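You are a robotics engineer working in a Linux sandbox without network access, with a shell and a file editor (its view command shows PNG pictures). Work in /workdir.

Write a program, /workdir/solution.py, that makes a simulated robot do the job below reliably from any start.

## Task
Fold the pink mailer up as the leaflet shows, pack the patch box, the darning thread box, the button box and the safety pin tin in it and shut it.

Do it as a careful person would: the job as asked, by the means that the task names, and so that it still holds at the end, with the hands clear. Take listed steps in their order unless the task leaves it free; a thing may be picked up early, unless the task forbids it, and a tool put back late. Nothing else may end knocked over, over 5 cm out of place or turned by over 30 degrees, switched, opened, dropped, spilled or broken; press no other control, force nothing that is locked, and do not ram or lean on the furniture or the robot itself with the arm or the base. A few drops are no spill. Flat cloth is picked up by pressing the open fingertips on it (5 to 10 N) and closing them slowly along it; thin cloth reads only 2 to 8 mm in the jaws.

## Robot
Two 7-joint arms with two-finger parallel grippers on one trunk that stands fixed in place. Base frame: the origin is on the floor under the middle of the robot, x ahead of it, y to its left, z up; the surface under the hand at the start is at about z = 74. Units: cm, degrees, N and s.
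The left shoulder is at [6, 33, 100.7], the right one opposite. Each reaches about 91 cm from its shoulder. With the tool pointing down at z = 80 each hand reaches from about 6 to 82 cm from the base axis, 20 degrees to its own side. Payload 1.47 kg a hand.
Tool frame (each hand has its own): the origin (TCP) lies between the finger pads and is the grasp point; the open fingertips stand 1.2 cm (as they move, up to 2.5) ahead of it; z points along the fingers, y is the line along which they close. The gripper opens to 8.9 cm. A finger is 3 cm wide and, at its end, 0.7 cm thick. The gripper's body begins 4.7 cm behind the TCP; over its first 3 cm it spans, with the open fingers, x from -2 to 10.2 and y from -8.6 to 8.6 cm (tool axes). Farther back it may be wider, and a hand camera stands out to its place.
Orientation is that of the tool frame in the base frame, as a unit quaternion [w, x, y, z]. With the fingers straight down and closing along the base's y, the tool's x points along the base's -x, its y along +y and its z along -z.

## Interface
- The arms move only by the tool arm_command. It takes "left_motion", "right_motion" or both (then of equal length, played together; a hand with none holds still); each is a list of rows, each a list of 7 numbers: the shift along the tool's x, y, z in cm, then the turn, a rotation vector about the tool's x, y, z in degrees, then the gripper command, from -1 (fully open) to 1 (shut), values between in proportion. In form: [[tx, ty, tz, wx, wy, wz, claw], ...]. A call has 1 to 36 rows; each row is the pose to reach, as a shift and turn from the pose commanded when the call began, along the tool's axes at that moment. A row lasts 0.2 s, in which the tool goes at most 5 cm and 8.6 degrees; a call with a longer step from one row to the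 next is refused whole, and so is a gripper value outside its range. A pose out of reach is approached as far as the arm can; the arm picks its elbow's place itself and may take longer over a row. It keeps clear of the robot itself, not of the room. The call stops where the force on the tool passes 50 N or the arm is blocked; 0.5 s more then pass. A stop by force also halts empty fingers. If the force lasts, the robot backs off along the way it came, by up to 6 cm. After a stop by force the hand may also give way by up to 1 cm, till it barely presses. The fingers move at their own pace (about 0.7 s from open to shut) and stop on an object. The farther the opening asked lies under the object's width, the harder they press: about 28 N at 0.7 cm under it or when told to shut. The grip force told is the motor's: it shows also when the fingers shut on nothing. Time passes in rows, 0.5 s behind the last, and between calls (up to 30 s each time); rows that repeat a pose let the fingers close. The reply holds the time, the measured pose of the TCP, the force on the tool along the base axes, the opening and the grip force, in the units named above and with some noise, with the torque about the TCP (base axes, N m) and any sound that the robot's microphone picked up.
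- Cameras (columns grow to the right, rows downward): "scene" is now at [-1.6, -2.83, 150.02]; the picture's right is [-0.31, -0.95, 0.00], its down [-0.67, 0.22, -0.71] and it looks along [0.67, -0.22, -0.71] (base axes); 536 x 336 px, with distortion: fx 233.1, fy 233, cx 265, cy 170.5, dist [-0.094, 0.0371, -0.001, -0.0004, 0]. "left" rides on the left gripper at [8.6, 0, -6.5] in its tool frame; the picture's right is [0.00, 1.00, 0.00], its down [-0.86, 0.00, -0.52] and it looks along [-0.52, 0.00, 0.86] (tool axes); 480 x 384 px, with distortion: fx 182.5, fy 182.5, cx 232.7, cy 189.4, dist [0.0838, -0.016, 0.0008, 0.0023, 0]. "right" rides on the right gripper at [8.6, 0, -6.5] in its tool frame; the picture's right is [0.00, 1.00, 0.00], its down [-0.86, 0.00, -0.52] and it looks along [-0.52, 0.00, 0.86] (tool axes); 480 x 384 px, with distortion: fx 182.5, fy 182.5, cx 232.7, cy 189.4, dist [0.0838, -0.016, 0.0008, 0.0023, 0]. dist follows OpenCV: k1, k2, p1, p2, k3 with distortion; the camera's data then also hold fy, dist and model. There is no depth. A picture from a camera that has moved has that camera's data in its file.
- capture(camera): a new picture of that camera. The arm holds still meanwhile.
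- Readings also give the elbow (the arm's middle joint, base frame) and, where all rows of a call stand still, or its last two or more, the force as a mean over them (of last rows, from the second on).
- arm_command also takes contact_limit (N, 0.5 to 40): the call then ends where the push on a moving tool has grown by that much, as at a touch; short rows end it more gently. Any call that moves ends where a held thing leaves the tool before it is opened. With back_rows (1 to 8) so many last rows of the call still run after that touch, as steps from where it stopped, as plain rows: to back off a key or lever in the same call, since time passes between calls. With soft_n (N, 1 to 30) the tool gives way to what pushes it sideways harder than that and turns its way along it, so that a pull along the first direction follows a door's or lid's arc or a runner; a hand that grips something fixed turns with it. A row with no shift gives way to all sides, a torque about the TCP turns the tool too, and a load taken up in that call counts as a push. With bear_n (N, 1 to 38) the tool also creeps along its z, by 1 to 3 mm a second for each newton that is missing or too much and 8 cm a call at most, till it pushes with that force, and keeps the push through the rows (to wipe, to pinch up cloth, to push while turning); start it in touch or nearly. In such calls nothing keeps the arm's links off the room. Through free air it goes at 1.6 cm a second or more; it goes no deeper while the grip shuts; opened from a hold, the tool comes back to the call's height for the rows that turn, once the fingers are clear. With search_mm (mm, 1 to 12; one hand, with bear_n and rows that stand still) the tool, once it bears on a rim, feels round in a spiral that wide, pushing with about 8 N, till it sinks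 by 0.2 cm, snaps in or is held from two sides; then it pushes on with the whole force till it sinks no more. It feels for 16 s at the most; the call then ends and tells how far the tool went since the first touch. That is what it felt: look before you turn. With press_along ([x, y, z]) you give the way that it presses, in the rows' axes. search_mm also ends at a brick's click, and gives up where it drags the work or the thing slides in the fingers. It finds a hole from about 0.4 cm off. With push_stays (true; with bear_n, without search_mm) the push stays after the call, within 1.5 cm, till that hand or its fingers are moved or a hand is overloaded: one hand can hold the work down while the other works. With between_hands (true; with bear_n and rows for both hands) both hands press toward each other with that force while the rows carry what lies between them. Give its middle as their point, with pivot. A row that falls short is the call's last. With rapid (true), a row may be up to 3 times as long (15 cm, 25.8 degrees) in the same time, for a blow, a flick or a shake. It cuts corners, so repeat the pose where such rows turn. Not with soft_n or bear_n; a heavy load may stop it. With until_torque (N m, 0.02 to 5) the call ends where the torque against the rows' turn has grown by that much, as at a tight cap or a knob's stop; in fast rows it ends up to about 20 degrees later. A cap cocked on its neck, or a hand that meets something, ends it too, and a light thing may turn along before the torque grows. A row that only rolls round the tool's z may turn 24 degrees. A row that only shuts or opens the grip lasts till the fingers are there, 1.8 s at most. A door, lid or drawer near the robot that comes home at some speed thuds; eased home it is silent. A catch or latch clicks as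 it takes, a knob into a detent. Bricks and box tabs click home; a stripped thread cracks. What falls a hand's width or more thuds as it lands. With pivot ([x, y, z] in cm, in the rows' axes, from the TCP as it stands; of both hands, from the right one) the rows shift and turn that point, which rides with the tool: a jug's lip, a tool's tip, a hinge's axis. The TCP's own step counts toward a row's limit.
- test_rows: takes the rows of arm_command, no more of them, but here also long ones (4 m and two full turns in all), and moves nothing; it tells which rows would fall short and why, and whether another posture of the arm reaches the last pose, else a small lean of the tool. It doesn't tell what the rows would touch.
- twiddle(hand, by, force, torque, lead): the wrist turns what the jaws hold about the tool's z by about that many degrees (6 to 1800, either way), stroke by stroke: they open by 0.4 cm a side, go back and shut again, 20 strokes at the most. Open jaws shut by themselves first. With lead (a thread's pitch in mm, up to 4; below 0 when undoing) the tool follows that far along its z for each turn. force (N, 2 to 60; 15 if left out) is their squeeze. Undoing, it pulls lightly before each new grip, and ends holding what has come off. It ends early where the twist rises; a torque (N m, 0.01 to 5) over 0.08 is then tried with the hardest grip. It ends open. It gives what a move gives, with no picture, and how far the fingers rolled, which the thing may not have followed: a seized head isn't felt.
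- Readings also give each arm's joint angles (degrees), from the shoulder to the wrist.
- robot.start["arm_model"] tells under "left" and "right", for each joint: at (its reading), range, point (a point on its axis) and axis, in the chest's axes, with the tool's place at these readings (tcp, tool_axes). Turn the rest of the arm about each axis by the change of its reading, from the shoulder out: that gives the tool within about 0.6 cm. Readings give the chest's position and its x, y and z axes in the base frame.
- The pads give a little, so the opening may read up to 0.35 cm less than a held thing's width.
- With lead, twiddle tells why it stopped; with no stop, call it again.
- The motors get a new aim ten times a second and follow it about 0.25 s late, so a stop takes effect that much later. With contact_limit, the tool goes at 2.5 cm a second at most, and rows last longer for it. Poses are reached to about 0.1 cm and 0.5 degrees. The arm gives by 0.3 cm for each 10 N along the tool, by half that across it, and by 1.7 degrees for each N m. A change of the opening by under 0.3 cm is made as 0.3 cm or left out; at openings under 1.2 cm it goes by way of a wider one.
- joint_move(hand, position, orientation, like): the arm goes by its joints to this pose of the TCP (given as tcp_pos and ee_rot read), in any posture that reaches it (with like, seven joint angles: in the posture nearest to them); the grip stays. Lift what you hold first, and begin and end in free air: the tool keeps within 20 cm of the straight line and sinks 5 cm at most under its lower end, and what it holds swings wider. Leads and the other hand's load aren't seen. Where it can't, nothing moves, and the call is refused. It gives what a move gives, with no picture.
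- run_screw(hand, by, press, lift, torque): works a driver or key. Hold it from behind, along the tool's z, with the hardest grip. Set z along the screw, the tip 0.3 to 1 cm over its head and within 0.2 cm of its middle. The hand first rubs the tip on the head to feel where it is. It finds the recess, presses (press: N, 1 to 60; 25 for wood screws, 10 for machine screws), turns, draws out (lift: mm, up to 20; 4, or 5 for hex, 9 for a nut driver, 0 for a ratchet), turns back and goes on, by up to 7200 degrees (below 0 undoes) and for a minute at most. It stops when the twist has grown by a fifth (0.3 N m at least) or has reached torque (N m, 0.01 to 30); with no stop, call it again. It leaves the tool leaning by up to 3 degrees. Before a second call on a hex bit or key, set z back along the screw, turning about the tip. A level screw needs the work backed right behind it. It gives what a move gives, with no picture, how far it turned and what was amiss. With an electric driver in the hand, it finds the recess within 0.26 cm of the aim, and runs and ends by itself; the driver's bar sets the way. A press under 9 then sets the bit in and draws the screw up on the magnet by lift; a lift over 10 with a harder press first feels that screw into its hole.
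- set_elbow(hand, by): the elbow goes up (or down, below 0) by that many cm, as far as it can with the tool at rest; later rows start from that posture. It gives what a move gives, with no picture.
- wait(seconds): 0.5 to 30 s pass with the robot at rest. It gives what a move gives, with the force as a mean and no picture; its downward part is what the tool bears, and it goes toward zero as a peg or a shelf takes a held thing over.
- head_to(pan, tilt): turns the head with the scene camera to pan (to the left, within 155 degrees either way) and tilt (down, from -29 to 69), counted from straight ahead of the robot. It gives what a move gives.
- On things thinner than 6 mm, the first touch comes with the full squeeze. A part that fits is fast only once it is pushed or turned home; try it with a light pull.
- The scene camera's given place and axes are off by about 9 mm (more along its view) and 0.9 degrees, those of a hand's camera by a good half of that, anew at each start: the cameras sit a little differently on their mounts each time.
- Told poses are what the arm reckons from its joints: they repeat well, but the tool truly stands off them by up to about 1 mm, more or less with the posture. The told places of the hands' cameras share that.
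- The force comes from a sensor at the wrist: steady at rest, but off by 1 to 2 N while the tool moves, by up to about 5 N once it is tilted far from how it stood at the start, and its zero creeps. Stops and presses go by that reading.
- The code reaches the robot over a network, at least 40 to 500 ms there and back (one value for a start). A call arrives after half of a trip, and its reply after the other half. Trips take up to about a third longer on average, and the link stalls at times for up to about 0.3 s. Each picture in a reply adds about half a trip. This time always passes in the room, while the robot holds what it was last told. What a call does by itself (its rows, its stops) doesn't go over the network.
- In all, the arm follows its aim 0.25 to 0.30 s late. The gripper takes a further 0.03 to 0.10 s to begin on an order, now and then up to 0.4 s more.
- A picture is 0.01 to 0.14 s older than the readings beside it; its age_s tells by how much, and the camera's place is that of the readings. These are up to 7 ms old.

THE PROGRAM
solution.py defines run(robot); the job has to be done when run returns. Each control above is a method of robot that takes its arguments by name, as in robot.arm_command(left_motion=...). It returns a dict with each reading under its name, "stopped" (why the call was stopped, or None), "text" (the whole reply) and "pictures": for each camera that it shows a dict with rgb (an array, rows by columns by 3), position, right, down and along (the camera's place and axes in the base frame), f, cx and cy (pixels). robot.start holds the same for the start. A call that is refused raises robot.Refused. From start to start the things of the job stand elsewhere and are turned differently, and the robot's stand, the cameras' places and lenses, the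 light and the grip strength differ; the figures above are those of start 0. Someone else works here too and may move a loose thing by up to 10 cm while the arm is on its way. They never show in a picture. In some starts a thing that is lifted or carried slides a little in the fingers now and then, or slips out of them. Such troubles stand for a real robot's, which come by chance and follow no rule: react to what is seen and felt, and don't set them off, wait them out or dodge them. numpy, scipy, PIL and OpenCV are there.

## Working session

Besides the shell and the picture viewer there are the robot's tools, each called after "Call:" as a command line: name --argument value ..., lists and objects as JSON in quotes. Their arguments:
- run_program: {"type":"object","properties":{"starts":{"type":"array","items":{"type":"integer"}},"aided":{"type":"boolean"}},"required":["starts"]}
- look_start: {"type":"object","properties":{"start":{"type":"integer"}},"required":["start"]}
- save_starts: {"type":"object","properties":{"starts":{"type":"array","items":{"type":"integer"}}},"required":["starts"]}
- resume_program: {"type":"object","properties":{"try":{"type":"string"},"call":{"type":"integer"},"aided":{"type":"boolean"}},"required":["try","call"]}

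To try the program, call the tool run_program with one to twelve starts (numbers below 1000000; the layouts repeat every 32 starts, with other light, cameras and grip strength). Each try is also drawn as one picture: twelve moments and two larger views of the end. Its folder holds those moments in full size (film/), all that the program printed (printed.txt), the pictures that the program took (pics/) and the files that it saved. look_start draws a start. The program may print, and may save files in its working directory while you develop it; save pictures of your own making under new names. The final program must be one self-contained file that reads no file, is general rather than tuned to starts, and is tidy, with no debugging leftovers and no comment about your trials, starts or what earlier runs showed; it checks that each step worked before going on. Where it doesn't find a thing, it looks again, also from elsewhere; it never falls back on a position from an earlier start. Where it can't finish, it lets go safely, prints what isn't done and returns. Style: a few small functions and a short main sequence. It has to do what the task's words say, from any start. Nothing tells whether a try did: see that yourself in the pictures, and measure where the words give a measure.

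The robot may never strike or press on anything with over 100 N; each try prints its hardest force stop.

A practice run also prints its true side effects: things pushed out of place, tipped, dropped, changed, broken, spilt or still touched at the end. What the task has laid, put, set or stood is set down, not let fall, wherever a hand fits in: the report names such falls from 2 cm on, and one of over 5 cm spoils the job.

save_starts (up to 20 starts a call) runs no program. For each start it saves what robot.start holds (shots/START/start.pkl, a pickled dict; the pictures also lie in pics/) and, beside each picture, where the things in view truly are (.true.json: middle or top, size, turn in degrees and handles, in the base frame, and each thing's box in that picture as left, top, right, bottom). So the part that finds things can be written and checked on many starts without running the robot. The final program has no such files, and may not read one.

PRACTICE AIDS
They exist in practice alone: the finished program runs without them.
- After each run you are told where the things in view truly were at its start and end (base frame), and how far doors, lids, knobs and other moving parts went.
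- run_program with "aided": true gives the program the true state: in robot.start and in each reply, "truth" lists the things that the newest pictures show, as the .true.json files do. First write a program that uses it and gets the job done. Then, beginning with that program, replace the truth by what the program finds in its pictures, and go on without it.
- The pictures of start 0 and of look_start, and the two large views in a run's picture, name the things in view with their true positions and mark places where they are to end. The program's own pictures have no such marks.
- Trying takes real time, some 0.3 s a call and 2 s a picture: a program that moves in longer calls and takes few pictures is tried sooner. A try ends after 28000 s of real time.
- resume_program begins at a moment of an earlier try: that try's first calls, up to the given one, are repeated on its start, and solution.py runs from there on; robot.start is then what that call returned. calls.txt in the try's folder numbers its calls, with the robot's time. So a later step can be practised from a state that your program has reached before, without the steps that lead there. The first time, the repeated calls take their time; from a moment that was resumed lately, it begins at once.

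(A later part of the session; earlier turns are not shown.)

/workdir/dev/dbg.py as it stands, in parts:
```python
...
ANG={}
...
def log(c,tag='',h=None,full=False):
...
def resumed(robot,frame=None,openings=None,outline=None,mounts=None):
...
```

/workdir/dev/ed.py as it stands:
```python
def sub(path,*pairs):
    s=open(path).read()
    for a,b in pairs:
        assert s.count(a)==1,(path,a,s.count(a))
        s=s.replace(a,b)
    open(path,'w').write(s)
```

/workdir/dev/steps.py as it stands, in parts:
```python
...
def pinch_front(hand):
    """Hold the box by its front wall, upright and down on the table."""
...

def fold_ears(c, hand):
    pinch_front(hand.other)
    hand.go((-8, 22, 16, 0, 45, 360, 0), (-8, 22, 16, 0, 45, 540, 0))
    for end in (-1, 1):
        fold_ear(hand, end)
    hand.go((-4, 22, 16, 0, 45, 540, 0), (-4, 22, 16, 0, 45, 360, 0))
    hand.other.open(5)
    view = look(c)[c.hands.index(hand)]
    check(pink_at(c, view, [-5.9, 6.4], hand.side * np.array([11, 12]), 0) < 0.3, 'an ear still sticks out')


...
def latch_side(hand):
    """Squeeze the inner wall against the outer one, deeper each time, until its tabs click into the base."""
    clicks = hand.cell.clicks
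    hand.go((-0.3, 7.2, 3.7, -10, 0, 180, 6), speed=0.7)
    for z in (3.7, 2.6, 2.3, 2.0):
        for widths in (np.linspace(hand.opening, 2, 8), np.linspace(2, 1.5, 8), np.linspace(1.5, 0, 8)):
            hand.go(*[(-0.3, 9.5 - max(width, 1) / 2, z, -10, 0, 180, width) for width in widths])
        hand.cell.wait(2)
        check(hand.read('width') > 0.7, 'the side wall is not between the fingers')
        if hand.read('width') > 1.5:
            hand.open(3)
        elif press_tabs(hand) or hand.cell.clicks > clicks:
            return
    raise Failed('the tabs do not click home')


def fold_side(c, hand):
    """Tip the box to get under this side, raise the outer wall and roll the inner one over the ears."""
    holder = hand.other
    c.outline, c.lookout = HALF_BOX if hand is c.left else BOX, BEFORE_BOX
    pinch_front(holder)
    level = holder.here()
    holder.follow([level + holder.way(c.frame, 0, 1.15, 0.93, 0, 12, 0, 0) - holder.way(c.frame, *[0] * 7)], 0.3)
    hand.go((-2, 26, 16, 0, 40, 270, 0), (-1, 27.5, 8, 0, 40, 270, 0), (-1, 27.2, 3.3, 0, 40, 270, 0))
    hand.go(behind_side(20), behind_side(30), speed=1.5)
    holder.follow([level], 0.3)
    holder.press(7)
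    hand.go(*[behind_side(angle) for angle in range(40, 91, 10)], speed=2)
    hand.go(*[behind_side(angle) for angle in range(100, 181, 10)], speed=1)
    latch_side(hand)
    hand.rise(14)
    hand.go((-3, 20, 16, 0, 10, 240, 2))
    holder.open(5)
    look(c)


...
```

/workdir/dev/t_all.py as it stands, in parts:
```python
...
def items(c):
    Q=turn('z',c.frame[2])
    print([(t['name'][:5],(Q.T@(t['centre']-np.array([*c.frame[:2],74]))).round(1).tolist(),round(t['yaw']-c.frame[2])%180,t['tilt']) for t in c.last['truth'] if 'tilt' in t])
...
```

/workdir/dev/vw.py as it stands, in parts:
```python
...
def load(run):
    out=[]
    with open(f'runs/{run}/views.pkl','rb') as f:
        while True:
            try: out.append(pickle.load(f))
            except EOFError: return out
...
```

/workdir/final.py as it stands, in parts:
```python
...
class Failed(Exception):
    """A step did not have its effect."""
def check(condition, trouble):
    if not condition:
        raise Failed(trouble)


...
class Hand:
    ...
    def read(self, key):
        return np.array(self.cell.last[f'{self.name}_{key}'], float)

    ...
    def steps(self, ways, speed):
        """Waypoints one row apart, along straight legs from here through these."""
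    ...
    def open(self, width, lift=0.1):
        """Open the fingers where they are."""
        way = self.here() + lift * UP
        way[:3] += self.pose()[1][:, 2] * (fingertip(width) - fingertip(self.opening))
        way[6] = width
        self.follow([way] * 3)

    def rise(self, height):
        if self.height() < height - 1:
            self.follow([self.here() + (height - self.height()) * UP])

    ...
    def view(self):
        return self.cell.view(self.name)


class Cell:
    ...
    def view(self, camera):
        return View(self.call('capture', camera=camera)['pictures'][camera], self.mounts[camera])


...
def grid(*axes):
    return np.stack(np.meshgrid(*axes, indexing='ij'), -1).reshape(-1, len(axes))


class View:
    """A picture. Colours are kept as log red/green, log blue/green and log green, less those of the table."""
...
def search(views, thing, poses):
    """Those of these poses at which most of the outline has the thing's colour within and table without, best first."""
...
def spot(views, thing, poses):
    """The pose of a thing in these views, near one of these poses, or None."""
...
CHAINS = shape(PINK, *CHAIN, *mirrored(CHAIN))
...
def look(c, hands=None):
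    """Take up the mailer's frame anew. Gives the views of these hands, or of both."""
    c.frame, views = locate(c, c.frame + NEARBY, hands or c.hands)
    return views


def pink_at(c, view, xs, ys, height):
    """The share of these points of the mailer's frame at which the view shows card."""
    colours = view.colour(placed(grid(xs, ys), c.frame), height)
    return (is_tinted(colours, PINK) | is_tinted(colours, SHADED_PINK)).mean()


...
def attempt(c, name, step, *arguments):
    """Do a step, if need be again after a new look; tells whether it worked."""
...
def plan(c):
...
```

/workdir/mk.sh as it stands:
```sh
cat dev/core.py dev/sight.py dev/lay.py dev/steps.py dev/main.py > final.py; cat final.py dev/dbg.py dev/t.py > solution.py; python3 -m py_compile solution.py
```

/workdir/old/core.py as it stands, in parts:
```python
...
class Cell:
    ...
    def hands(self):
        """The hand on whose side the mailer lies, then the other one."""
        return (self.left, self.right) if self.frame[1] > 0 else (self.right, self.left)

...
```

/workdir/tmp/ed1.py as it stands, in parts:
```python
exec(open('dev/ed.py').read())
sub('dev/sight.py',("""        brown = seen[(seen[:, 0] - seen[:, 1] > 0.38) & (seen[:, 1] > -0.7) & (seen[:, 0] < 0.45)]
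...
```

View /workdir/tmp/m.png

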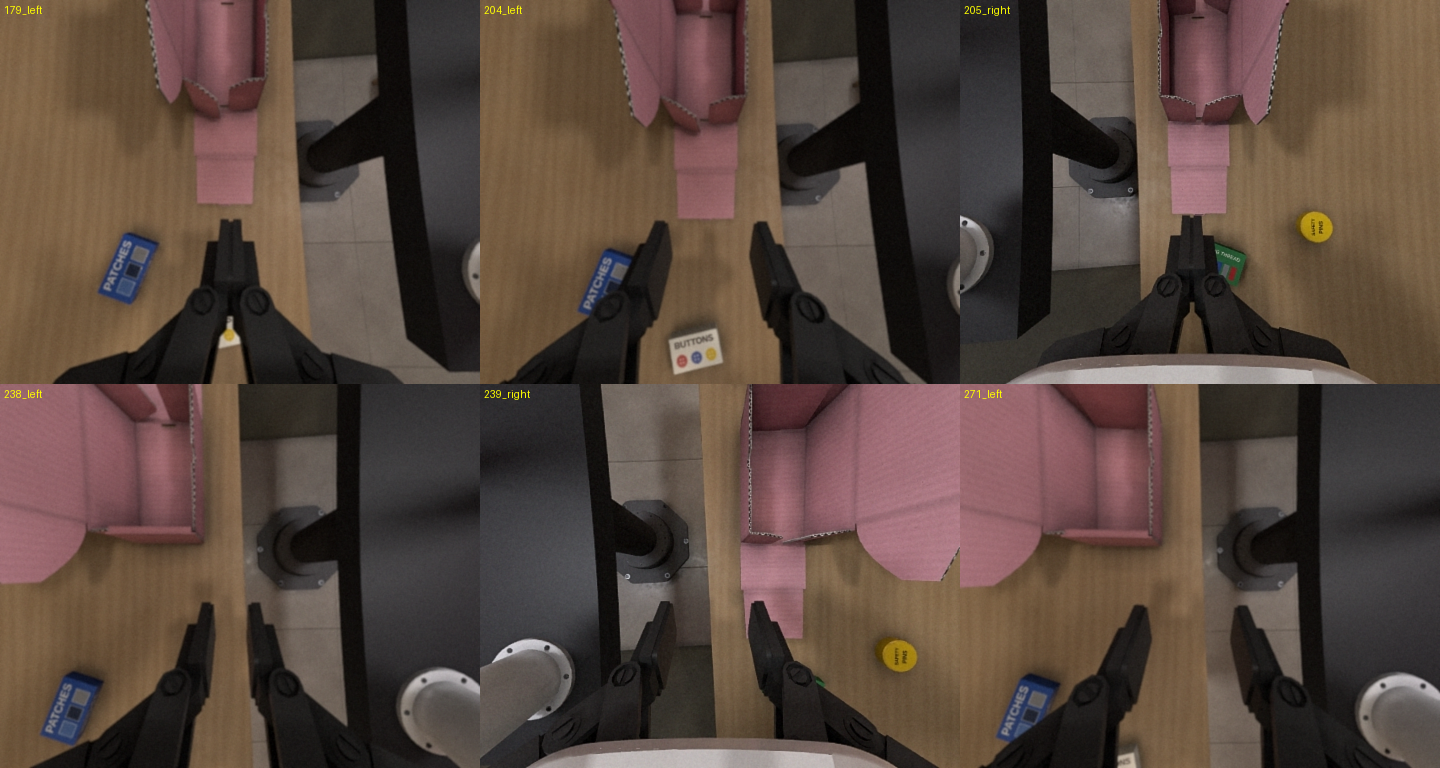

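```bash
cd /workdir && grep -m1 ">> .*raise the front" runs/086_start3012/log.txt; sed -n 126,150p runs/085_start3012/calls.txt | awk '{printf "%s:%s:%s ",$1,$2,substr($4,1,3)}'; grep ">> .*fold the left ears" -A22 runs/086_start3012/log.txt | cut -c1-120
cat > dev/t.py <<'E'
def run(robot):
    c=resumed(robot,None,None,CHAINS,[[0.21, -0.19, 0.5, 0.03, -0.02, -0.22], [0.15, -0.08, -0.42, 0,0,0]])
    for k in ('left','right','scene'): c.view(k)
    print(c.frame,{k:v for k,v in ANG.items() if abs(v)>1.5})
    for step in plan(c)[4:8]: attempt(c,*step)
E
sh mk.sh
```

```text
>> 109 raise the front wall | frame=[45.88, -1.49, -0.86] mounts=[[0.21, -0.19, 0.5, 0.03, -0.02, -0.22], [0.15, -0.08, -0.42, -0.07, -0.17, 0.37]]
126:258.1:arm 127:260.2:arm 128:262.6:arm 129:264.2:arm 130:265.9:arm 131:273.7:arm 132:274.9:arm 133:276.8:arm 134:281.4:arm 135:285.0:wai 136:287.2:arm 137:289.0:arm 138:294.6:arm 139:298.1:wai 140:300.4:arm 141:306.8:arm 142:308.3:arm 143:310.6:joi 144:312.0:arm 145:313.5:joi 146:313.6:cap 147:313.7:cap 148:316.1:arm 149:318.1:arm 150:321.1:arm >> 125 fold the left ears | frame=[45.94, -1.47, -1.17] mounts=[[0.21, -0.19, 0.5, 0.03, -0.02, -0.22], [0.15, -0.08, -0
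#126 pinch_front<fold_ears R[-5.8 -4.2 14.1] F[-0.6 -0.1  1.6] 
#127 pinch_front<fold_ears R[-5.1 -4.3  5. ] F[-0.4  0.1  2. ] 
#128 pinch_front<fold_ears R[-5.1 -4.2  5. ] F[-0.1  0.2  2.1] w0.29 bW=92 fW=90
#129 press<pinch_front R[-5.1 -4.2  5. ] F[-1.5 -0.7  6.4] w0.32 
#130 press<pinch_front R[-5.1 -4.2  5. ] F[-0.   1.   5.3] w0.29 
#131 fold_ears L[-8. 22. 16.] F[-0.3 -0.  -0.2] 
#132 fold_ears L[-8. 22. 16.] F[-0.3  0.3  0.1] 
#133 fold_ear<fold_ears L[-9.6 15.   1. ] F[-0.2 -0.  -0.2] 
#134 fold_ear<fold_ears L[-1.5  6.1  1.2] F[ 0.1  0.8 -0.2] LfE=150
#135 fold_ear<fold_ears 
#136 fold_ear<fold_ears L[-1.5 18.   4.9] F[-0.4  0.2 -0.4] LfE=86
#137 fold_ear<fold_ears L[11.  14.9  1.1] F[-0.3 -0.1  0.1] 
#138 fold_ear<fold_ears L[1.6 6.1 1. ] F[-1.1  1.   0. ] LbE=148 bW=89
#139 fold_ear<fold_ears 
#140 fold_ear<fold_ears L[ 1.6 18.   5. ] F[-0.4  0.3 -0.1] LbE=85 bW=86
#141 fold_ears L[-4.  22.  16.1] F[-0.3  0.3  0. ] 
#142 open<fold_ears R[-5.2 -4.4  5. ] F[-0.2  0.4  2.1] fW=88
#143 park<locate JM 
#144 rise<park R[-5.3 -4.5 14. ] F[-0.4  0.3  1.8] 
#145 park<locate JM 
  see#147 pink [46.  -1.5 -1.2] err[ 0.1  -0.07 -0.16] share 0.98 locate<look
  pink#147 0.00 fold_ears
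```

Call:
resume_program --try "085_start3012" --call 109 --aided true

```text
start 3012: the program ran to its end; ended at 508 s after 154 calls; force stops 0; side effects: none; picture: runs/087_start3012/film.png
truly, at the start (base frame, cm): pink mailer middle [51.7, 6.6, 74.1], turned -80.0 degrees; patch box middle [62.3, 30.4, 74.8], turned -113.0 degrees; pink mailer inside top [52.1, 6.7, 74.3], turned -80.0 degrees; darning thread box middle [47.5, -36.4, 74.8], turned -23.0 degrees; button box middle [49.6, 39.9, 74.8], turned -171.0 degrees; safety pin tin middle [63.5, -31.8, 74.8], turned 85.0 degrees; pink mailer left front ear middle [41.1, 16.2, 74.1], turned to -0.0 degrees (shut 90.0, open 0.0); pink mailer left outer wall middle [49.5, 19.6, 74.1], turned to -0.0 degrees (shut 90.0, open 0.0); pink mailer left wall top middle [48.8, 23.8, 74.1], turned to 0.0 degrees (shut 90.0, open 0.0); pink mailer right front ear middle [44.9, -6.0, 74.1], turned to -0.0 degrees (shut 90.0, open 0.0); pink mailer right inner wall middle [55.4, -14.5, 74.1], turned to 0.0 degrees (shut 90.0, open 0.0); pink mailer left inner wall middle [48.1, 27.8, 74.1], turned to 0.0 degrees (shut 90.0, open 0.0); pink mailer right wall top middle [54.7, -10.5, 74.1], turned to 0.0 degrees (shut 90.0, open 0.0); pink mailer right outer wall middle [54.0, -6.4, 74.1], turned to -0.0 degrees (shut 90.0, open 0.0); pink mailer front wall middle [42.9, 5.1, 74.1], turned to -0.0 degrees (shut 90.0, open 0.0); pink mailer left back ear middle [58.5, 19.2, 74.1], turned to 0.0 degrees (shut 90.0, open 0.0)
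truly, at the end (base frame, cm): pink mailer middle [37.0, 1.7, 79.2], turned -138.0 degrees; patch box middle [62.3, 30.4, 74.8], turned -113.0 degrees; pink mailer inside top [37.2, 1.5, 78.8], turned -138.0 degrees; darning thread box middle [47.5, -36.4, 74.8], turned -23.0 degrees; button box middle [49.6, 39.9, 74.8], turned -171.0 degrees; safety pin tin middle [63.5, -31.8, 74.8], turned 85.0 degrees; pink mailer left front ear middle [46.0, 5.5, 83.7], turned to 84.7 degrees (shut 90.0, open 0.0); pink mailer front wall middle [38.7, -0.2, 85.8], turned to 77.4 degrees (shut 90.0, open 0.0); pink mailer right front ear middle [32.4, -7.0, 83.7], turned to 83.3 degrees (shut 90.0, open 0.0); pink mailer left outer wall middle [47.7, 7.5, 79.8], turned to 49.4 degrees (shut 90.0, open 0.0); pink mailer right lid wing middle [38.0, -15.8, 74.2], turned to 1.2 degrees (shut 90.0, open 0.0); pink mailer left wall top middle [51.7, 6.9, 80.4], turned to 38.1 degrees (shut 90.0, open 0.0); pink mailer right wall top middle [24.2, -10.1, 79.2], turned to 1.0 degrees (shut 90.0, open 0.0); pink mailer right outer wall middle [27.3, -7.2, 79.2], turned to -0.2 degrees (shut 90.0, open 0.0); pink mailer right back ear middle [33.3, -8.1, 76.4], turned to 82.1 degrees (shut 90.0, open 0.0); pink mailer left inner wall middle [50.3, 3.3, 80.8], turned to 70.2 degrees (shut 90.0, open 0.0)
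truly, parts that move: pink mailer left front ear turns from 90 (shut) to 0 (open) degrees: -0 at the start, -25.2 to 148.5 on the way, 84.7 at the end; pink mailer left outer wall turns from 90 (shut) to 0 (open) degrees: -0 at the start, -0 to 90.3 on the way, 49.4 at the end; pink mailer left wall top turns from 90 (shut) to 0 (open) degrees: 0 at the start, 0 to 74.9 on the way, 38.1 at the end; pink mailer right front ear turns from 90 (shut) to 0 (open) degrees: -0 at the start, -25.2 to 147.8 on the way, 83.3 at the end; pink mailer right inner wall turns from 90 (shut) to 0 (open) degrees: 0 at the start, 0 to 1 on the way, 1 at the end; pink mailer left inner wall turns from 90 (shut) to 0 (open) degrees: 0 at the start, 0 to 118.8 on the way, 70.2 at the end; pink mailer right wall top turns from 90 (shut) to 0 (open) degrees: 0 at the start, -0.8 to 1 on the way, 1 at the end; pink mailer right outer wall turns from 90 (shut) to 0 (open) degrees: -0 at the start, -0.2 to 10.6 on the way, -0.2 at the end
[46.  -1.5 -2. ] {'RbE': -35.0, 'LbE': -35.0}
Trouble trying to fold and latch the left side: the tabs do not click home.
Trouble trying to fold and latch the left side: the mailer is not in sight.
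Trouble trying to fold and latch the left side: the mailer is not in sight.
Trouble trying to fold and latch the left side: the mailer is not in sight.
Trouble trying to fold and latch the left side: the mailer is not in sight.
Trouble trying to fold and latch the left side: the mailer is not in sight.
```

```bash
cd /workdir && grep -v "park<\|pinch_front\|^  pink\|let_go\|JM" runs/087_start3012/log.txt | cut -c1-135 | awk 'NR<=85'
```

```text
>> 3 raise the front wall | frame=[46.0, -1.5, -2.0] mounts=[[0.21, -0.19, 0.5, 0.03, -0.02, -0.22], [0.15, -0.08, -0.42, 0.0, 0.0, 0.0
#4 pin<raise_front R[ -0. -20.  10.] F[-0.2  0.3  1.9] RbE=-35 l=2
#5 pin<raise_front R[  0.  -20.1   1.8] F[-0.   0.1  1.7] bW=96
#6 press<pin R[  0.2 -20.    0.9] F[-7.3  0.4 32.9] w8.50 fW=36
#7 press<pin R[  0.  -20.    0.9] F[-2.1  0.4 32.5] w8.42 
#8 raise_front L[-11.4  -3.    0.7] F[-0.3 -0.3  0.4] 
#9 raise_front L[-0.4 -3.   4.4] F[-5.7  1.5  2.9] LfE=-3 RfE=-3 fW=138
#10 press<raise_front L[-0.1 -3.   4. ] F[-3.5  1.7 10. ] LfE=-10 RfE=-10 fW=142
#11 press<raise_front L[-0.3 -3.1  3.7] F[-2.  -0.3 10.9] LfE=-14 RfE=-14
#12 raise_front LfE=-25 RfE=-25 fW=147
#13 raise_front L[-8.1 22.1 15.6] F[-0.2  0.5 -0.5] LfE=-10 RfE=-10
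#15 rise<park R[ -0.5 -19.9   6.1] F[-0.1  0.7  1.9] 
  !15 rise<park stopped in row 3 (right hand): the held thing left the tool
#16 rise<park R[ -0.1 -19.9  14. ] F[-0.3  0.5  1.8] 
  see#19 pink [46.3 -1.5 -2.5] err[ 0.08 -0.05  0.49] share 0.98 locate<look
== 19 raise the front wall True LbE=-35 LfE=-10 RbE=-35 RfE=-10 bW=95 fW=88
>> 19 fold the left ears | frame=[46.28, -1.55, -2.51] mounts=[[0.21, -0.19, 0.5, 0.03, -0.02, -0.22], [0.15, -0.08, -0.42, 0.0, 0.0, 0
#25 fold_ears L[-8. 22. 16.] F[-0.4 -0.  -0.4] 
#26 fold_ears L[-7.9 22.1 16.1] F[-0.3  0.2 -0.3] 
#27 fold_ear<fold_ears L[-9.6 15.   1. ] F[-0.2  0.1 -0.1] 
#28 fold_ear<fold_ears L[-1.5  6.2  1.3] F[ 0.7  0.8 -1. ] LbE=-35 LfE=148
#29 fold_ear<fold_ears 
#30 fold_ear<fold_ears L[-1.6 18.   5. ] F[-0.6  0.1  0. ] LfE=85
#31 fold_ear<fold_ears L[11.  15.   1.1] F[-0.1  0.3 -0.5] 
#32 fold_ear<fold_ears L[1.5 6.1 1.1] F[-0.4  2.3 -0.1] LbE=125 bW=90 dM[-0.1 -2.  -0.5] tilt0
#33 fold_ear<fold_ears  dM[-0.1 -2.  -0.5] tilt0
#34 fold_ear<fold_ears L[ 1.7 18.   5. ] F[-0.2 -0.2 -0.2] LbE=70 bW=88 dM[-0.1 -1.9 -0.5] tilt0
#35 fold_ears L[-4.  21.9 16. ] F[-0.4  0.1 -0.3]  dM[-0.1 -1.9 -0.5] tilt0
#36 open<fold_ears R[-5.4 -4.4  4.8] F[-0.2  0.1  1.8] fW=88 dM[-0.1 -1.9 -0.5] tilt0
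#38 rise<park R[-5.3 -4.4 14. ] F[-0.3  0.3  1.7]  dM[-0.1 -1.9 -0.5] tilt0
  see#41 pink [46.2 -3.4 -2.4] err[ 0.12 -0.05  0.6 ] share 1.00 locate<look
== 41 fold the left ears True LbE=70 LfE=84 RbE=-35 RfE=-10 bW=88 fW=88
>> 41 fold the right ears | frame=[46.22, -3.45, -2.4] mounts=[[0.21, -0.19, 0.5, 0.03, -0.02, -0.22], [0.15, -0.08, -0.42, 0.0, 0.0, 0
#47 fold_ears R[ -8.  -22.   16.1] F[-0.   0.5  2.3] 
#48 fold_ears R[ -8.  -22.   15.9] F[-0.1  0.3  2.4] 
#49 fold_ear<fold_ears R[ -9.7 -15.1   1.1] F[-0.4  0.5  2.6] 
#50 fold_ear<fold_ears R[-1.5 -6.   1.1] F[ 0.3 -0.7  2.9] RfE=148 dM[0.1 0.4 0.4] tilt0
#51 fold_ear<fold_ears  dM[0.1 0.4 0.4] tilt0
#52 fold_ear<fold_ears R[ -1.6 -18.    5. ] F[-0.   0.8  2.1] RfE=84 dM[0.1 0.4 0.4] tilt0
#53 fold_ear<fold_ears R[ 11.  -15.    1.1] F[-0.7  0.6  2.6]  dM[0.1 0.4 0.4] tilt0
#54 fold_ear<fold_ears R[ 1.6 -6.1  1.1] F[-1.  -0.1  2.4] RbE=145 dM[0.1 0.4 0.4] tilt0
#55 fold_ear<fold_ears  dM[0.1 0.4 0.4] tilt0
#56 fold_ear<fold_ears R[  1.6 -18.    5. ] F[-0.4  0.4  2.7] RbE=83 dM[0.1 0.4 0.4] tilt0
#57 fold_ears R[ -4. -22.  16.] F[-0.   0.3  2. ] bW=86 dM[0.1 0.4 0.4] tilt0
#58 open<fold_ears L[-5.3  4.5  4.7] F[-0.6  0.1 -0.6] fW=88 dM[0.1 0.4 0.4] tilt0
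#59 rise<park L[-5.3  4.6 14. ] F[ 0.1  0.2 -0.8]  dM[0.1 0.4 0.4] tilt0
  see#63 pink [46.4 -3.2 -2.2] err[ 0.08 -0.1  -0.17] share 0.98 locate<look
== 63 fold the right ears True LbE=70 LfE=84 RbE=83 RfE=84 bW=86 fW=88
>> 63 fold and latch the left side | frame=[46.38, -3.2, -2.17] mounts=[[0.21, -0.19, 0.5, 0.03, -0.02, -0.22], [0.15, -0.08, -0.42, 0.
#69 fold_side R[-5.3 -5.4  5.9] F[-1.   1.6  6.2] w0.29 RoW=11 dM[-0.1 -0.2  0.2] tilt11
#70 fold_side L[-1.  27.3  3.3] F[-0.4  0.3 -0.3]  dM[-0.1 -0.2  0.2] tilt10
#71 fold_side L[-1.1 21.6  5.4] F[-0.6  0.3 -0.4] LWt=5 LiW=5 LoW=9 dM[-0.1 -0.3  0.2] tilt11
#72 fold_side R[-5.2 -4.4  5.1] F[-0.7 -1.3  5.3] w0.29 LWt=8 LiW=8 LoW=26 RoW=0 bW=84
#73 press<fold_side R[-5.2 -4.4  5.1] F[-0.6 -1.3  5.7] w0.29 
#74 press<fold_side R[-5.2 -4.4  5.1] F[0.4 0.3 6.8] w0.29 
#75 fold_side L[-0.9 10.9 13.4] F[-0.7  1.2  0. ] LWt=6 LbE=88 LfE=89 LiW=5 LoW=85
#76 fold_side L[-0.9  6.7  8.3] F[-0.4 -1.6  1.5] LWt=60 LiW=34 LoW=90
#77 latch_side<fold_side L[-0.3  7.2  3.7] F[-0.2 -0.   0.7] LWt=75 LiW=62 LoW=88 bW=77
#78 latch_side<fold_side L[-0.3  8.5  3.6] F[ 0.1  0.3 -2.1] LWt=69 LbE=90 LiW=100
#79 latch_side<fold_side L[-0.3  8.7  3.8] F[-0.5 -2.  -0.9] LWt=66 LiW=106
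#80 latch_side<fold_side L[-0.3  9.   3.8] F[-0.6 -0.2  0.7] w0.94 LWt=63 LiW=117 LoW=90
#81 latch_side<fold_side 
#82 press_tabs<latch_side L[-0.3  9.   3.8] F[-0.8 -1.  -0.4] LWt=58 LiW=113
#83 press_tabs<latch_side L[-0.3  9.   2.2] F[-0.4 -0.8 -0.5] LWt=60
#84 press_tabs<latch_side L[-0.3  8.9  1.7] F[-4.2  2.  11.6] LWt=62 LiW=112
#85 open<press_tabs L[-0.3  9.   1.8] F[-1.2 -0.   3.8] LiW=106
#86 latch_side<fold_side L[-0.3  8.5  2.4] F[ 0.3  0.7 -0.5] LWt=59 LiW=111
#87 latch_side<fold_side L[-0.3  8.8  2.6] F[ 0.  -0.8 -0.5] LiW=114
#88 latch_side<fold_side L[-0.3  9.   2.7] F[-0.4  0.4  2.1] w0.94 LWt=61 LiW=119
#89 latch_side<fold_side 
#90 press_tabs<latch_side L[-0.4  9.   2.7] F[-0.4 -0.9 -1. ] LWt=58 LiW=115
#91 press_tabs<latch_side L[-0.3  9.   2.2] F[-0.7 -0.6  0.1] 
#92 press_tabs<latch_side L[-0.2  8.9  1.6] F[-5.3  3.  13.6] LWt=63 LiW=111
#93 open<press_tabs L[-0.2  9.   1.7] F[-1.5  0.   4.4] LWt=61 LiW=107
#94 latch_side<fold_side L[-0.4  8.5  2.1] F[-0.2 -0.8 -0.3] LWt=58 LiW=112
#95 latch_side<fold_side L[-0.3  8.8  2.3] F[ 0.2 -0.5  0.2] LWt=60 LiW=114
#96 latch_side<fold_side L[-0.3  9.   2.4] F[-0.   0.2  0.1] w0.94 LiW=119
#97 latch_side<fold_side 
#98 press_tabs<latch_side L[-0.3  9.   2.4] F[-0.3 -0.7 -0.5] LiW=115
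#99 press_tabs<latch_side L[-0.3  9.   2.2] F[-0.3 -0.3 -0.1] 
#100 press_tabs<latch_side L[-0.3  8.8  1.6] F[-4.3  2.2 11.4] LWt=63 LiW=110
#101 open<press_tabs L[-0.3  8.9  1.7] F[-1.2 -0.4  3.6] LiW=106
#102 latch_side<fold_side L[-0.3  8.6  1.8] F[-0.2 -0.8 -0.7] LWt=60 LiW=112
#103 latch_side<fold_side L[-0.3  8.7  2. ] F[-0.1 -0.6 -0.2] LiW=114
#104 latch_side<fold_side L[-0.3  9.   2.1] F[-0.6  0.5  2.2] w0.94 LiW=119
```

```bash
cd /workdir && python3 - <<'E'
import glob,re,numpy as np
out=[]
for f in sorted(glob.glob('runs/0[5-8]*/log.txt')):
    L=[l for l in open(f) if l.startswith(('>>','=='))]
    for i,l in enumerate(L[:-2]):
        if l.startswith('>>') and 'ears' in l and L[i+2].startswith('>>'):
            a,b=[np.array(eval(re.search(r'frame=(\[.*?\])',x)[1])) for x in (l,L[i+2])]
            s='L' if 'left' in l else 'R'
            g=lambda k:int((re.search(k+r'=(-?\d+)',L[i+1]) or [0,0])[1])
            out.append((round(float(np.linalg.norm((a-b)[:2])),2),round(float(abs(a-b)[2]),1),g(s+'fE'),g(s+'bE'),g('bW'),f[5:18]+s))
out.sort(reverse=True); print(len(out)); print(*out[:10],sep='\n'); print('low ears',sorted(out,key=lambda o:min(o[2:4]))[:8]); print('median',np.median([o[0] for o in out]))
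print(sorted(o[4] for o in out)[:10])
E
```

```text
150
(1.9, 0.1, 84, 70, 88, '087_start3012L')
(0.47, 0.3, 84, 80, 87, '068_start61/lR')
(0.4, 0.2, 86, 80, 89, '060_start28/lL')
(0.4, 0.1, 87, 83, 85, '071_start90/lR')
(0.39, 0.3, 85, 84, 86, '074_start1018R')
(0.35, 0.0, 88, 84, 86, '058_start7/loR')
(0.33, 0.3, 85, 81, 86, '071_start67/lL')
(0.33, 0.2, 85, 82, 87, '070_start106/R')
(0.33, 0.0, 85, 84, 86, '074_start1018L')
(0.32, 0.2, 87, 82, 85, '079_start1030R')
low ears [(1.9, 0.1, 84, 70, 88, '087_start3012L'), (0.47, 0.3, 84, 80, 87, '068_start61/lR'), (0.4, 0.2, 86, 80, 89, '060_start28/lL'), (0.23, 0.1, 85, 80, 86, '071_start67/lR'), (0.33, 0.3, 85, 81, 86, '071_start67/lL'), (0.3, 0.0, 85, 81, 88, '058_start28/lL'), (0.24, 0.2, 84, 81, 86, '070_start67/lR'), (0.22, 0.1, 85, 81, 86, '079_start1020R')]
median 0.16
[84, 84, 84, 84, 85, 85, 85, 85, 85, 85]
```

```bash
cd /workdir && python3 - <<'E'
exec(open('dev/ed.py').read())
sub('dev/steps.py',
("""def fold_ears(c, hand):
    pinch_front(hand.other)
""","""def fold_ears(c, hand):
    place = c.frame[:2]
    pinch_front(hand.other)
"""),
("""    view = look(c)[c.hands.index(hand)]
    check(pink_at(c, view, [-5.9""","""    view = look(c)[c.hands.index(hand)]
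    check(np.linalg.norm(c.frame[:2] - place) < 0.6, 'the box slid away from the finger')
    check(pink_at(c, view, [-5.9"""),
("""            return
    raise Failed('the tabs do not click home')""","""            return
    hand.rise(14)
    raise Failed('the tabs do not click home')"""))
E
sed -i 's/plan(c)\[4:8\]/plan(c)[4:9]/' dev/t.py; sh mk.sh
```

```text
(no output)
```

Call:
resume_program --try "085_start3012" --call 109 --aided true

```text
start 3012: the program ran to its end; ended at 513 s after 128 calls; force stops 0; side effects: none; picture: runs/088_start3012/film.png
truly, at the start (base frame, cm): pink mailer middle [51.7, 6.6, 74.1], turned -80.0 degrees; patch box middle [62.3, 30.4, 74.8], turned -113.0 degrees; pink mailer inside top [52.1, 6.7, 74.3], turned -80.0 degrees; darning thread box middle [47.5, -36.4, 74.8], turned -23.0 degrees; button box middle [49.6, 39.9, 74.8], turned -171.0 degrees; safety pin tin middle [63.5, -31.8, 74.8], turned 85.0 degrees; pink mailer left front ear middle [41.1, 16.2, 74.1], turned to -0.0 degrees (shut 90.0, open 0.0); pink mailer left outer wall middle [49.5, 19.6, 74.1], turned to -0.0 degrees (shut 90.0, open 0.0); pink mailer left wall top middle [48.8, 23.8, 74.1], turned to 0.0 degrees (shut 90.0, open 0.0); pink mailer right front ear middle [44.9, -6.0, 74.1], turned to -0.0 degrees (shut 90.0, open 0.0); pink mailer right inner wall middle [55.4, -14.5, 74.1], turned to 0.0 degrees (shut 90.0, open 0.0); pink mailer left inner wall middle [48.1, 27.8, 74.1], turned to 0.0 degrees (shut 90.0, open 0.0); pink mailer right wall top middle [54.7, -10.5, 74.1], turned to 0.0 degrees (shut 90.0, open 0.0); pink mailer right outer wall middle [54.0, -6.4, 74.1], turned to -0.0 degrees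 (shut 90.0, open 0.0); pink mailer front wall middle [42.9, 5.1, 74.1], turned to -0.0 degrees (shut 90.0, open 0.0); pink mailer left back ear middle [58.5, 19.2, 74.1], turned to 0.0 degrees (shut 90.0, open 0.0)
truly, at the end (base frame, cm): pink mailer middle [46.4, -1.2, 74.1], turned -92.0 degrees; patch box middle [62.3, 30.4, 74.8], turned -113.0 degrees; pink mailer inside top [46.8, -1.2, 74.3], turned -92.0 degrees; darning thread box middle [47.5, -36.4, 74.8], turned -23.0 degrees; button box middle [49.6, 39.9, 74.8], turned -171.0 degrees; safety pin tin middle [63.5, -31.8, 74.8], turned 85.0 degrees; pink mailer left lid wing middle [52.1, 9.6, 86.7], turned to 3.9 degrees (shut 90.0, open 0.0); pink mailer left wall top middle [46.8, 7.8, 81.9], turned to 90.1 degrees (shut 90.0, open 0.0); pink mailer right lid wing middle [51.4, -12.4, 86.7], turned to 0.1 degrees (shut 90.0, open 0.0); pink mailer right wall top middle [46.1, -10.2, 81.8], turned to 90.7 degrees (shut 90.0, open 0.0); pink mailer left outer wall middle [46.8, 8.1, 78.0], turned to 89.6 degrees (shut 90.0, open 0.0); pink mailer left inner wall middle [46.8, 7.4, 78.1], turned to 89.4 degrees (shut 90.0, open 0.0); pink mailer right outer wall middle [46.1, -10.6, 78.0], turned to 89.6 degrees (shut 90.0, open 0.0); pink mailer right inner wall middle [46.1, -9.8, 78.1], turned to 88.7 degrees (shut 90.0, open 0.0); pink mailer left back ear middle [49.7, 7.7, 77.9], turned to 89.5 degrees (shut 90.0, open 0.0); pink mailer tuck flap middle [52.0, -1.4, 95.3], turned to 0.9 degrees (shut 90.0, open 0.0)
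truly, parts that move: pink mailer left front ear turns from 90 (shut) to 0 (open) degrees: -0 at the start, -27 to 150.1 on the way, 89.5 at the end; pink mailer left outer wall turns from 90 (shut) to 0 (open) degrees: -0 at the start, -0 to 90.3 on the way, 89.6 at the end; pink mailer left wall top turns from 90 (shut) to 0 (open) degrees: 0 at the start, 0 to 96.8 on the way, 90.1 at the end; pink mailer right front ear turns from 90 (shut) to 0 (open) degrees: -0 at the start, -27 to 149.6 on the way, 89.5 at the end; pink mailer right inner wall turns from 90 (shut) to 0 (open) degrees: 0 at the start, 0 to 109.3 on the way, 88.7 at the end; pink mailer left inner wall turns from 90 (shut) to 0 (open) degrees: 0 at the start, 0 to 109.5 on the way, 89.4 at the end; pink mailer right wall top turns from 90 (shut) to 0 (open) degrees: 0 at the start, -0.7 to 97.9 on the way, 90.7 at the end; pink mailer right outer wall turns from 90 (shut) to 0 (open) degrees: -0 at the start, -0 to 90.3 on the way, 89.6 at the end
[46.  -1.5 -2. ] {'RbE': -35.0, 'LbE': -35.0}
```

```bash
cd /workdir && grep "^==\|FAIL\|[LR][fb]E=1[0-9][0-9]" runs/088_start3012/log.txt | cut -c1-150; grep -n "" runs/085_start3012/calls.txt | sed -n 330,350p | awk '{printf "%s:%s ",$1,substr($4,1,3)}'
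```

```text
== 19 raise the front wall True LbE=-35 LfE=-11 RbE=-35 RfE=-11 bW=95 fW=88
#27 fold_ear<fold_ears L[-1.5  6.2  1.1] F[0.8 0.9 0.3] LbE=-35 LfE=150
#31 fold_ear<fold_ears L[1.5 6.1 1.1] F[-0.8  1.1  0. ] LbE=144 LlG=4 bW=86
== 40 fold the left ears True LbE=83 LfE=86 LlG=4 RbE=-35 RfE=-11 bW=85 fW=88
#49 fold_ear<fold_ears R[-1.6 -6.1  1.1] F[ 0.4 -0.6  2.7] RfE=150
#53 fold_ear<fold_ears R[ 1.6 -6.   1.1] F[-1.2 -0.5  3. ] RbE=146 dM[0.1 0.3 0.5] tilt0
== 62 fold the right ears True LbE=83 LfE=85 LlG=4 RbE=83 RfE=85 bW=86 fW=88
== 98 fold and latch the left side True LWt=90 LbE=90 LfE=90 LiW=89 LlG=4 LoW=90 RbE=83 RfE=85 bW=89 fW=90
== 128 fold and latch the right side True LWt=90 LbE=90 LfE=90 LiW=89 LlG=4 LoW=90 RWt=91 RbE=90 RfE=90 RiW=89 RoW=90 bW=89 fW=90
330:330:arm 331:331:cap 332:332:joi 333:333:arm 334:334:cap 335:335:arm 336:336:cap 337:337:arm 338:338:cap 339:339:arm 340:340:arm 341:341:arm 342:342:arm 343:343:arm 344:344:arm 345:345:arm 346:346:arm 347:347:arm 348:348:arm 349:349:arm 350:350:joi 
```

```bash
cd /workdir && sed -i 's/plan(c)\[4:9\]/plan(c)[5:9]/' dev/t.py; sh mk.sh
```

```text
(no output)
```

Call:
resume_program --try "085_start3012" --call 147 --aided true

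```text
start 3012: the program ran to its end; ended at 558 s after 107 calls; force stops 0; side effects: none; picture: runs/089_start3012/film.png
truly, at the start (base frame, cm): pink mailer middle [51.7, 6.6, 74.1], turned -80.0 degrees; patch box middle [62.3, 30.4, 74.8], turned -113.0 degrees; pink mailer inside top [52.1, 6.7, 74.3], turned -80.0 degrees; darning thread box middle [47.5, -36.4, 74.8], turned -23.0 degrees; button box middle [49.6, 39.9, 74.8], turned -171.0 degrees; safety pin tin middle [63.5, -31.8, 74.8], turned 85.0 degrees; pink mailer left front ear middle [41.1, 16.2, 74.1], turned to -0.0 degrees (shut 90.0, open 0.0); pink mailer left outer wall middle [49.5, 19.6, 74.1], turned to -0.0 degrees (shut 90.0, open 0.0); pink mailer left wall top middle [48.8, 23.8, 74.1], turned to 0.0 degrees (shut 90.0, open 0.0); pink mailer right front ear middle [44.9, -6.0, 74.1], turned to -0.0 degrees (shut 90.0, open 0.0); pink mailer right inner wall middle [55.4, -14.5, 74.1], turned to 0.0 degrees (shut 90.0, open 0.0); pink mailer left inner wall middle [48.1, 27.8, 74.1], turned to 0.0 degrees (shut 90.0, open 0.0); pink mailer right wall top middle [54.7, -10.5, 74.1], turned to 0.0 degrees (shut 90.0, open 0.0); pink mailer right outer wall middle [54.0, -6.4, 74.1], turned to -0.0 degrees (shut 90.0, open 0.0); pink mailer front wall middle [42.9, 5.1, 74.1], turned to -0.0 degrees (shut 90.0, open 0.0); pink mailer left back ear middle [58.5, 19.2, 74.1], turned to 0.0 degrees (shut 90.0, open 0.0)
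truly, at the end (base frame, cm): pink mailer middle [46.5, -1.8, 74.1], turned -91.0 degrees; patch box middle [62.3, 30.4, 74.8], turned -113.0 degrees; pink mailer inside top [46.9, -1.8, 74.3], turned -91.0 degrees; darning thread box middle [47.5, -36.4, 74.8], turned -23.0 degrees; button box middle [49.6, 39.9, 74.8], turned -171.0 degrees; safety pin tin middle [63.5, -31.8, 74.8], turned 85.0 degrees; pink mailer left lid wing middle [51.9, 9.1, 86.7], turned to 4.8 degrees (shut 90.0, open 0.0); pink mailer right lid wing middle [51.6, -12.9, 86.7], turned to 0.1 degrees (shut 90.0, open 0.0); pink mailer left wall top middle [46.8, 7.2, 81.9], turned to 89.6 degrees (shut 90.0, open 0.0); pink mailer right wall top middle [46.3, -10.8, 81.8], turned to 90.9 degrees (shut 90.0, open 0.0); pink mailer left outer wall middle [46.8, 7.6, 78.0], turned to 89.6 degrees (shut 90.0, open 0.0); pink mailer right outer wall middle [46.3, -11.1, 78.0], turned to 89.6 degrees (shut 90.0, open 0.0); pink mailer left inner wall middle [46.7, 6.8, 78.1], turned to 89.9 degrees (shut 90.0, open 0.0); pink mailer right inner wall middle [46.3, -10.4, 78.1], turned to 88.6 degrees (shut 90.0, open 0.0); pink mailer left back ear middle [49.7, 7.1, 77.9], turned to 89.5 degrees (shut 90.0, open 0.0); pink mailer right back ear middle [49.2, -10.9, 77.9], turned to 89.5 degrees (shut 90.0, open 0.0)
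truly, parts that move: pink mailer left front ear turns from 90 (shut) to 0 (open) degrees: -0 at the start, -26.3 to 151.5 on the way, 89.5 at the end; pink mailer left outer wall turns from 90 (shut) to 0 (open) degrees: -0 at the start, -0 to 90.3 on the way, 89.6 at the end; pink mailer left wall top turns from 90 (shut) to 0 (open) degrees: 0 at the start, 0 to 97.9 on the way, 89.6 at the end; pink mailer right front ear turns from 90 (shut) to 0 (open) degrees: -0 at the start, -26.3 to 150.6 on the way, 89.5 at the end; pink mailer right inner wall turns from 90 (shut) to 0 (open) degrees: 0 at the start, 0 to 100.3 on the way, 88.6 at the end; pink mailer left inner wall turns from 90 (shut) to 0 (open) degrees: 0 at the start, 0 to 109.7 on the way, 89.9 at the end; pink mailer right wall top turns from 90 (shut) to 0 (open) degrees: 0 at the start, -0.7 to 98 on the way, 90.9 at the end; pink mailer right outer wall turns from 90 (shut) to 0 (open) degrees: -0 at the start, -0 to 90.3 on the way, 89.6 at the end
[46.2 -1.5 -2. ] {'LlG': 4.3, 'RfE': -10.6, 'LfE': 86.0, 'LbE': 83.5, 'RbE': -34.9}
```

```bash
cd /workdir && grep "^==\|^>>\|FAIL\|[LR][fb]E=1[0-9][0-9]" runs/089_start3012/log.txt | cut -c1-130; head -5 runs/089_start3012/log.txt | cut -c1-150
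```

```text
>> 3 fold the left ears | frame=[46.2, -1.5, -2.0] mounts=[[0.21, -0.19, 0.5, 0.03, -0.02, -0.22], [0.15, -0.08, -0.42, 0.0, 0.0, 
#12 fold_ear<fold_ears L[-1.5  6.   1.2] F[0.8 0.3 0.4] LfE=150
#16 fold_ear<fold_ears L[1.6 6.1 1. ] F[-1.   1.2 -0.8] LbE=147
== 25 fold the left ears True LbE=87 LfE=88 LlG=5 RbE=-35 RfE=-11 bW=83 fW=88
>> 25 fold the right ears | frame=[46.33, -1.58, -1.79] mounts=[[0.21, -0.19, 0.5, 0.03, -0.02, -0.22], [0.15, -0.08, -0.42, 0.0, 
#34 fold_ear<fold_ears R[-1.5 -6.2  1.1] F[ 0.2 -0.6  2.9] RfE=151 dM[0.3 0.1 0.8] tilt0
#38 fold_ear<fold_ears R[ 1.5 -6.   1.1] F[-1.5  0.1  3. ] RbE=145 bW=88
== 47 fold the right ears True LbE=87 LfE=88 LlG=5 RbE=83 RfE=86 bW=86 fW=88
>> 47 fold and latch the left side | frame=[46.58, -1.57, -1.05] mounts=[[0.21, -0.19, 0.5, 0.03, -0.02, -0.22], [0.15, -0.08, -0.
== 77 fold and latch the left side True LWt=90 LbE=89 LfE=90 LiW=90 LlG=5 LoW=90 RbE=82 RfE=86 bW=89 fW=90
>> 77 fold and latch the right side | frame=[46.6, -1.78, -0.88] mounts=[[0.21, -0.19, 0.5, 0.03, -0.02, -0.22], [0.15, -0.08, -0.
== 107 fold and latch the right side True LWt=90 LbE=90 LfE=90 LiW=90 LlG=5 LoW=90 RWt=91 RbE=90 RfE=90 RiW=89 RoW=90 bW=89 fW=90
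>> 3 fold the left ears | frame=[46.2, -1.5, -2.0] mounts=[[0.21, -0.19, 0.5, 0.03, -0.02, -0.22], [0.15, -0.08, -0.42, 0.0, 0.0, 0.0]]
#4 pinch_front<fold_ears R[-5.5 -4.3 14. ] F[-0.1  0.3  1.9] LfE=86 LlG=4 RbE=-35 RfE=-11 bW=84 fW=88
#5 pinch_front<fold_ears R[-5.1 -4.3  5.1] F[-0.1  0.3  1.6] LbE=84
#6 pinch_front<fold_ears R[-5.1 -4.2  5. ] F[-0.   1.   3.8] w0.29 fW=90
#7 press<pinch_front R[-5.1 -4.2  5. ] F[-0.9  0.3  7.3] w0.29 
```

```bash
cd /workdir && cat > tmp/sl.py <<'E'
import json,glob
exec(open('final.py').read())
from PIL import Image
def V(f):
    d=json.load(open(f+'.json')); d={k:(np.array(v) if isinstance(v,list) else v) for k,v in d.items()}; d['rgb']=np.array(Image.open(f+'.png').convert('RGB')); return View(d,np.zeros(6))
for r in sorted(glob.glob('runs/08[45]_*')):
    P=sorted(glob.glob(r+'/pics/*_left.png'),key=lambda p:int(p.split('/')[-1].split('_')[0]))
    n=lambda p:int(p.split('/')[-1].split('_')[0])
    calls=[l.split()[-1] for l in open(r+'/calls.txt')]
    w=[i for i,c in enumerate(calls) if c=='wait'][0]
    caps=[i for i,c in enumerate(calls) if c=='capture']
    pics=sorted([p for p in glob.glob(r+'/pics/*.png') if n(p)>0],key=n)
    k=next(j for j,i in enumerate(caps) if i>w)
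    out=[]
    for j in (k,k+2,k+4):
        vs=[V(p[:-4]) for p in pics[j:j+2]]
        out.append(spot(vs,CHAINS,grid(np.arange(42,54,1.5),np.arange(-16,13,1.5),[-5,0,5])))
    print(r[-4:],*[np.round(np.linalg.norm((b-a)[:2]),2) for a,b in zip(out,out[1:])],end=' | ')
    if r.endswith('3012'): print(np.round(out,1).tolist())
E
python3 tmp/sl.py; python3 - <<'E'
from PIL import Image
import glob
im=Image.new('RGB',(1200,400))
for k,f in enumerate(['runs/085_start3012/pics/179_left.png','runs/085_start3012/pics/204_left.png',sorted(glob.glob('runs/086_start3012/pics/1[7]*_left.png'))[-1]]):
    im.paste(Image.open(f).crop((120,0,320,200)).resize((400,400)),(400*k,0)); print(f)
im.save('tmp/m.png')
E
```

```text
3000 0.08 0.2 | 3001 0.1 0.09 | 3002 0.15 0.28 | 3003 1.26 1.12 | 3004 0.58 0.1 | 3005 0.13 0.46 | 3006 0.05 0.16 | 3007 0.35 1.19 | 3008 0.02 0.22 | 3009 0.11 0.28 | 3010 0.17 0.5 | 3011 0.15 0.02 | 3012 2.33 0.17 | [[46.3, -1.4, -2.9], [46.3, -3.8, -3.0], [46.4, -3.6, -2.8]]
3013 0.17 0.16 | 3014 0.11 0.34 | 3015 0.11 0.19 | 3016 0.2 0.06 | 3017 0.21 0.22 | 3018 0.25 0.7 | 3019 0.12 0.09 | 3020 0.29 0.26 | 3021 0.18 0.36 | 3022 0.43 0.1 | 3023 0.07 0.26 | runs/085_start3012/pics/179_left.png
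runs/085_start3012/pics/204_left.png
runs/086_start3012/pics/179_left.png
```

View /workdir/tmp/m.png

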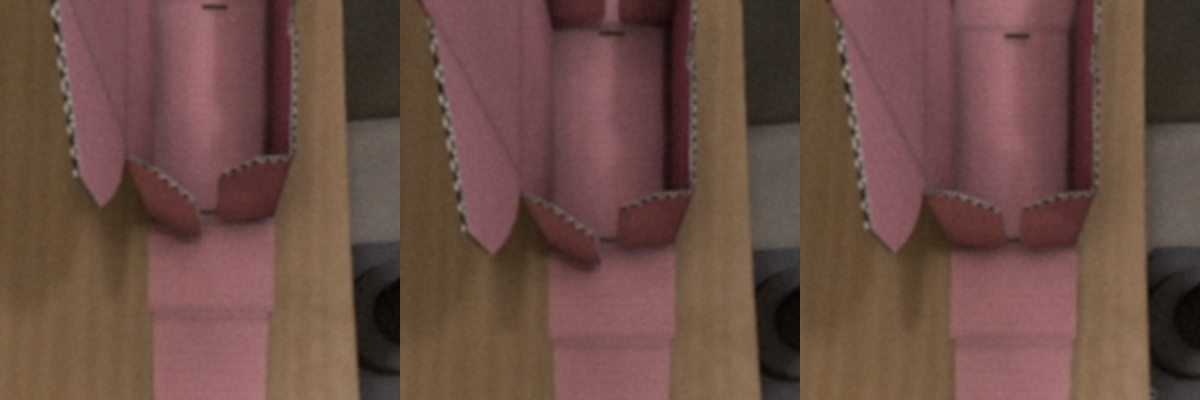

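```bash
cd /workdir && : > dev/t.py; sh mk.sh; cp final.py solution.py; cp final.py final_v4.py; diff final_v3.py solution.py; grep -c "dprint\|truth" solution.py
```

```text
684a685
>     place = c.frame[:2]
691a693
>     check(np.linalg.norm(c.frame[:2] - place) < 0.6, 'the box slid away from the finger')
729a732
>     hand.rise(14)
0
```

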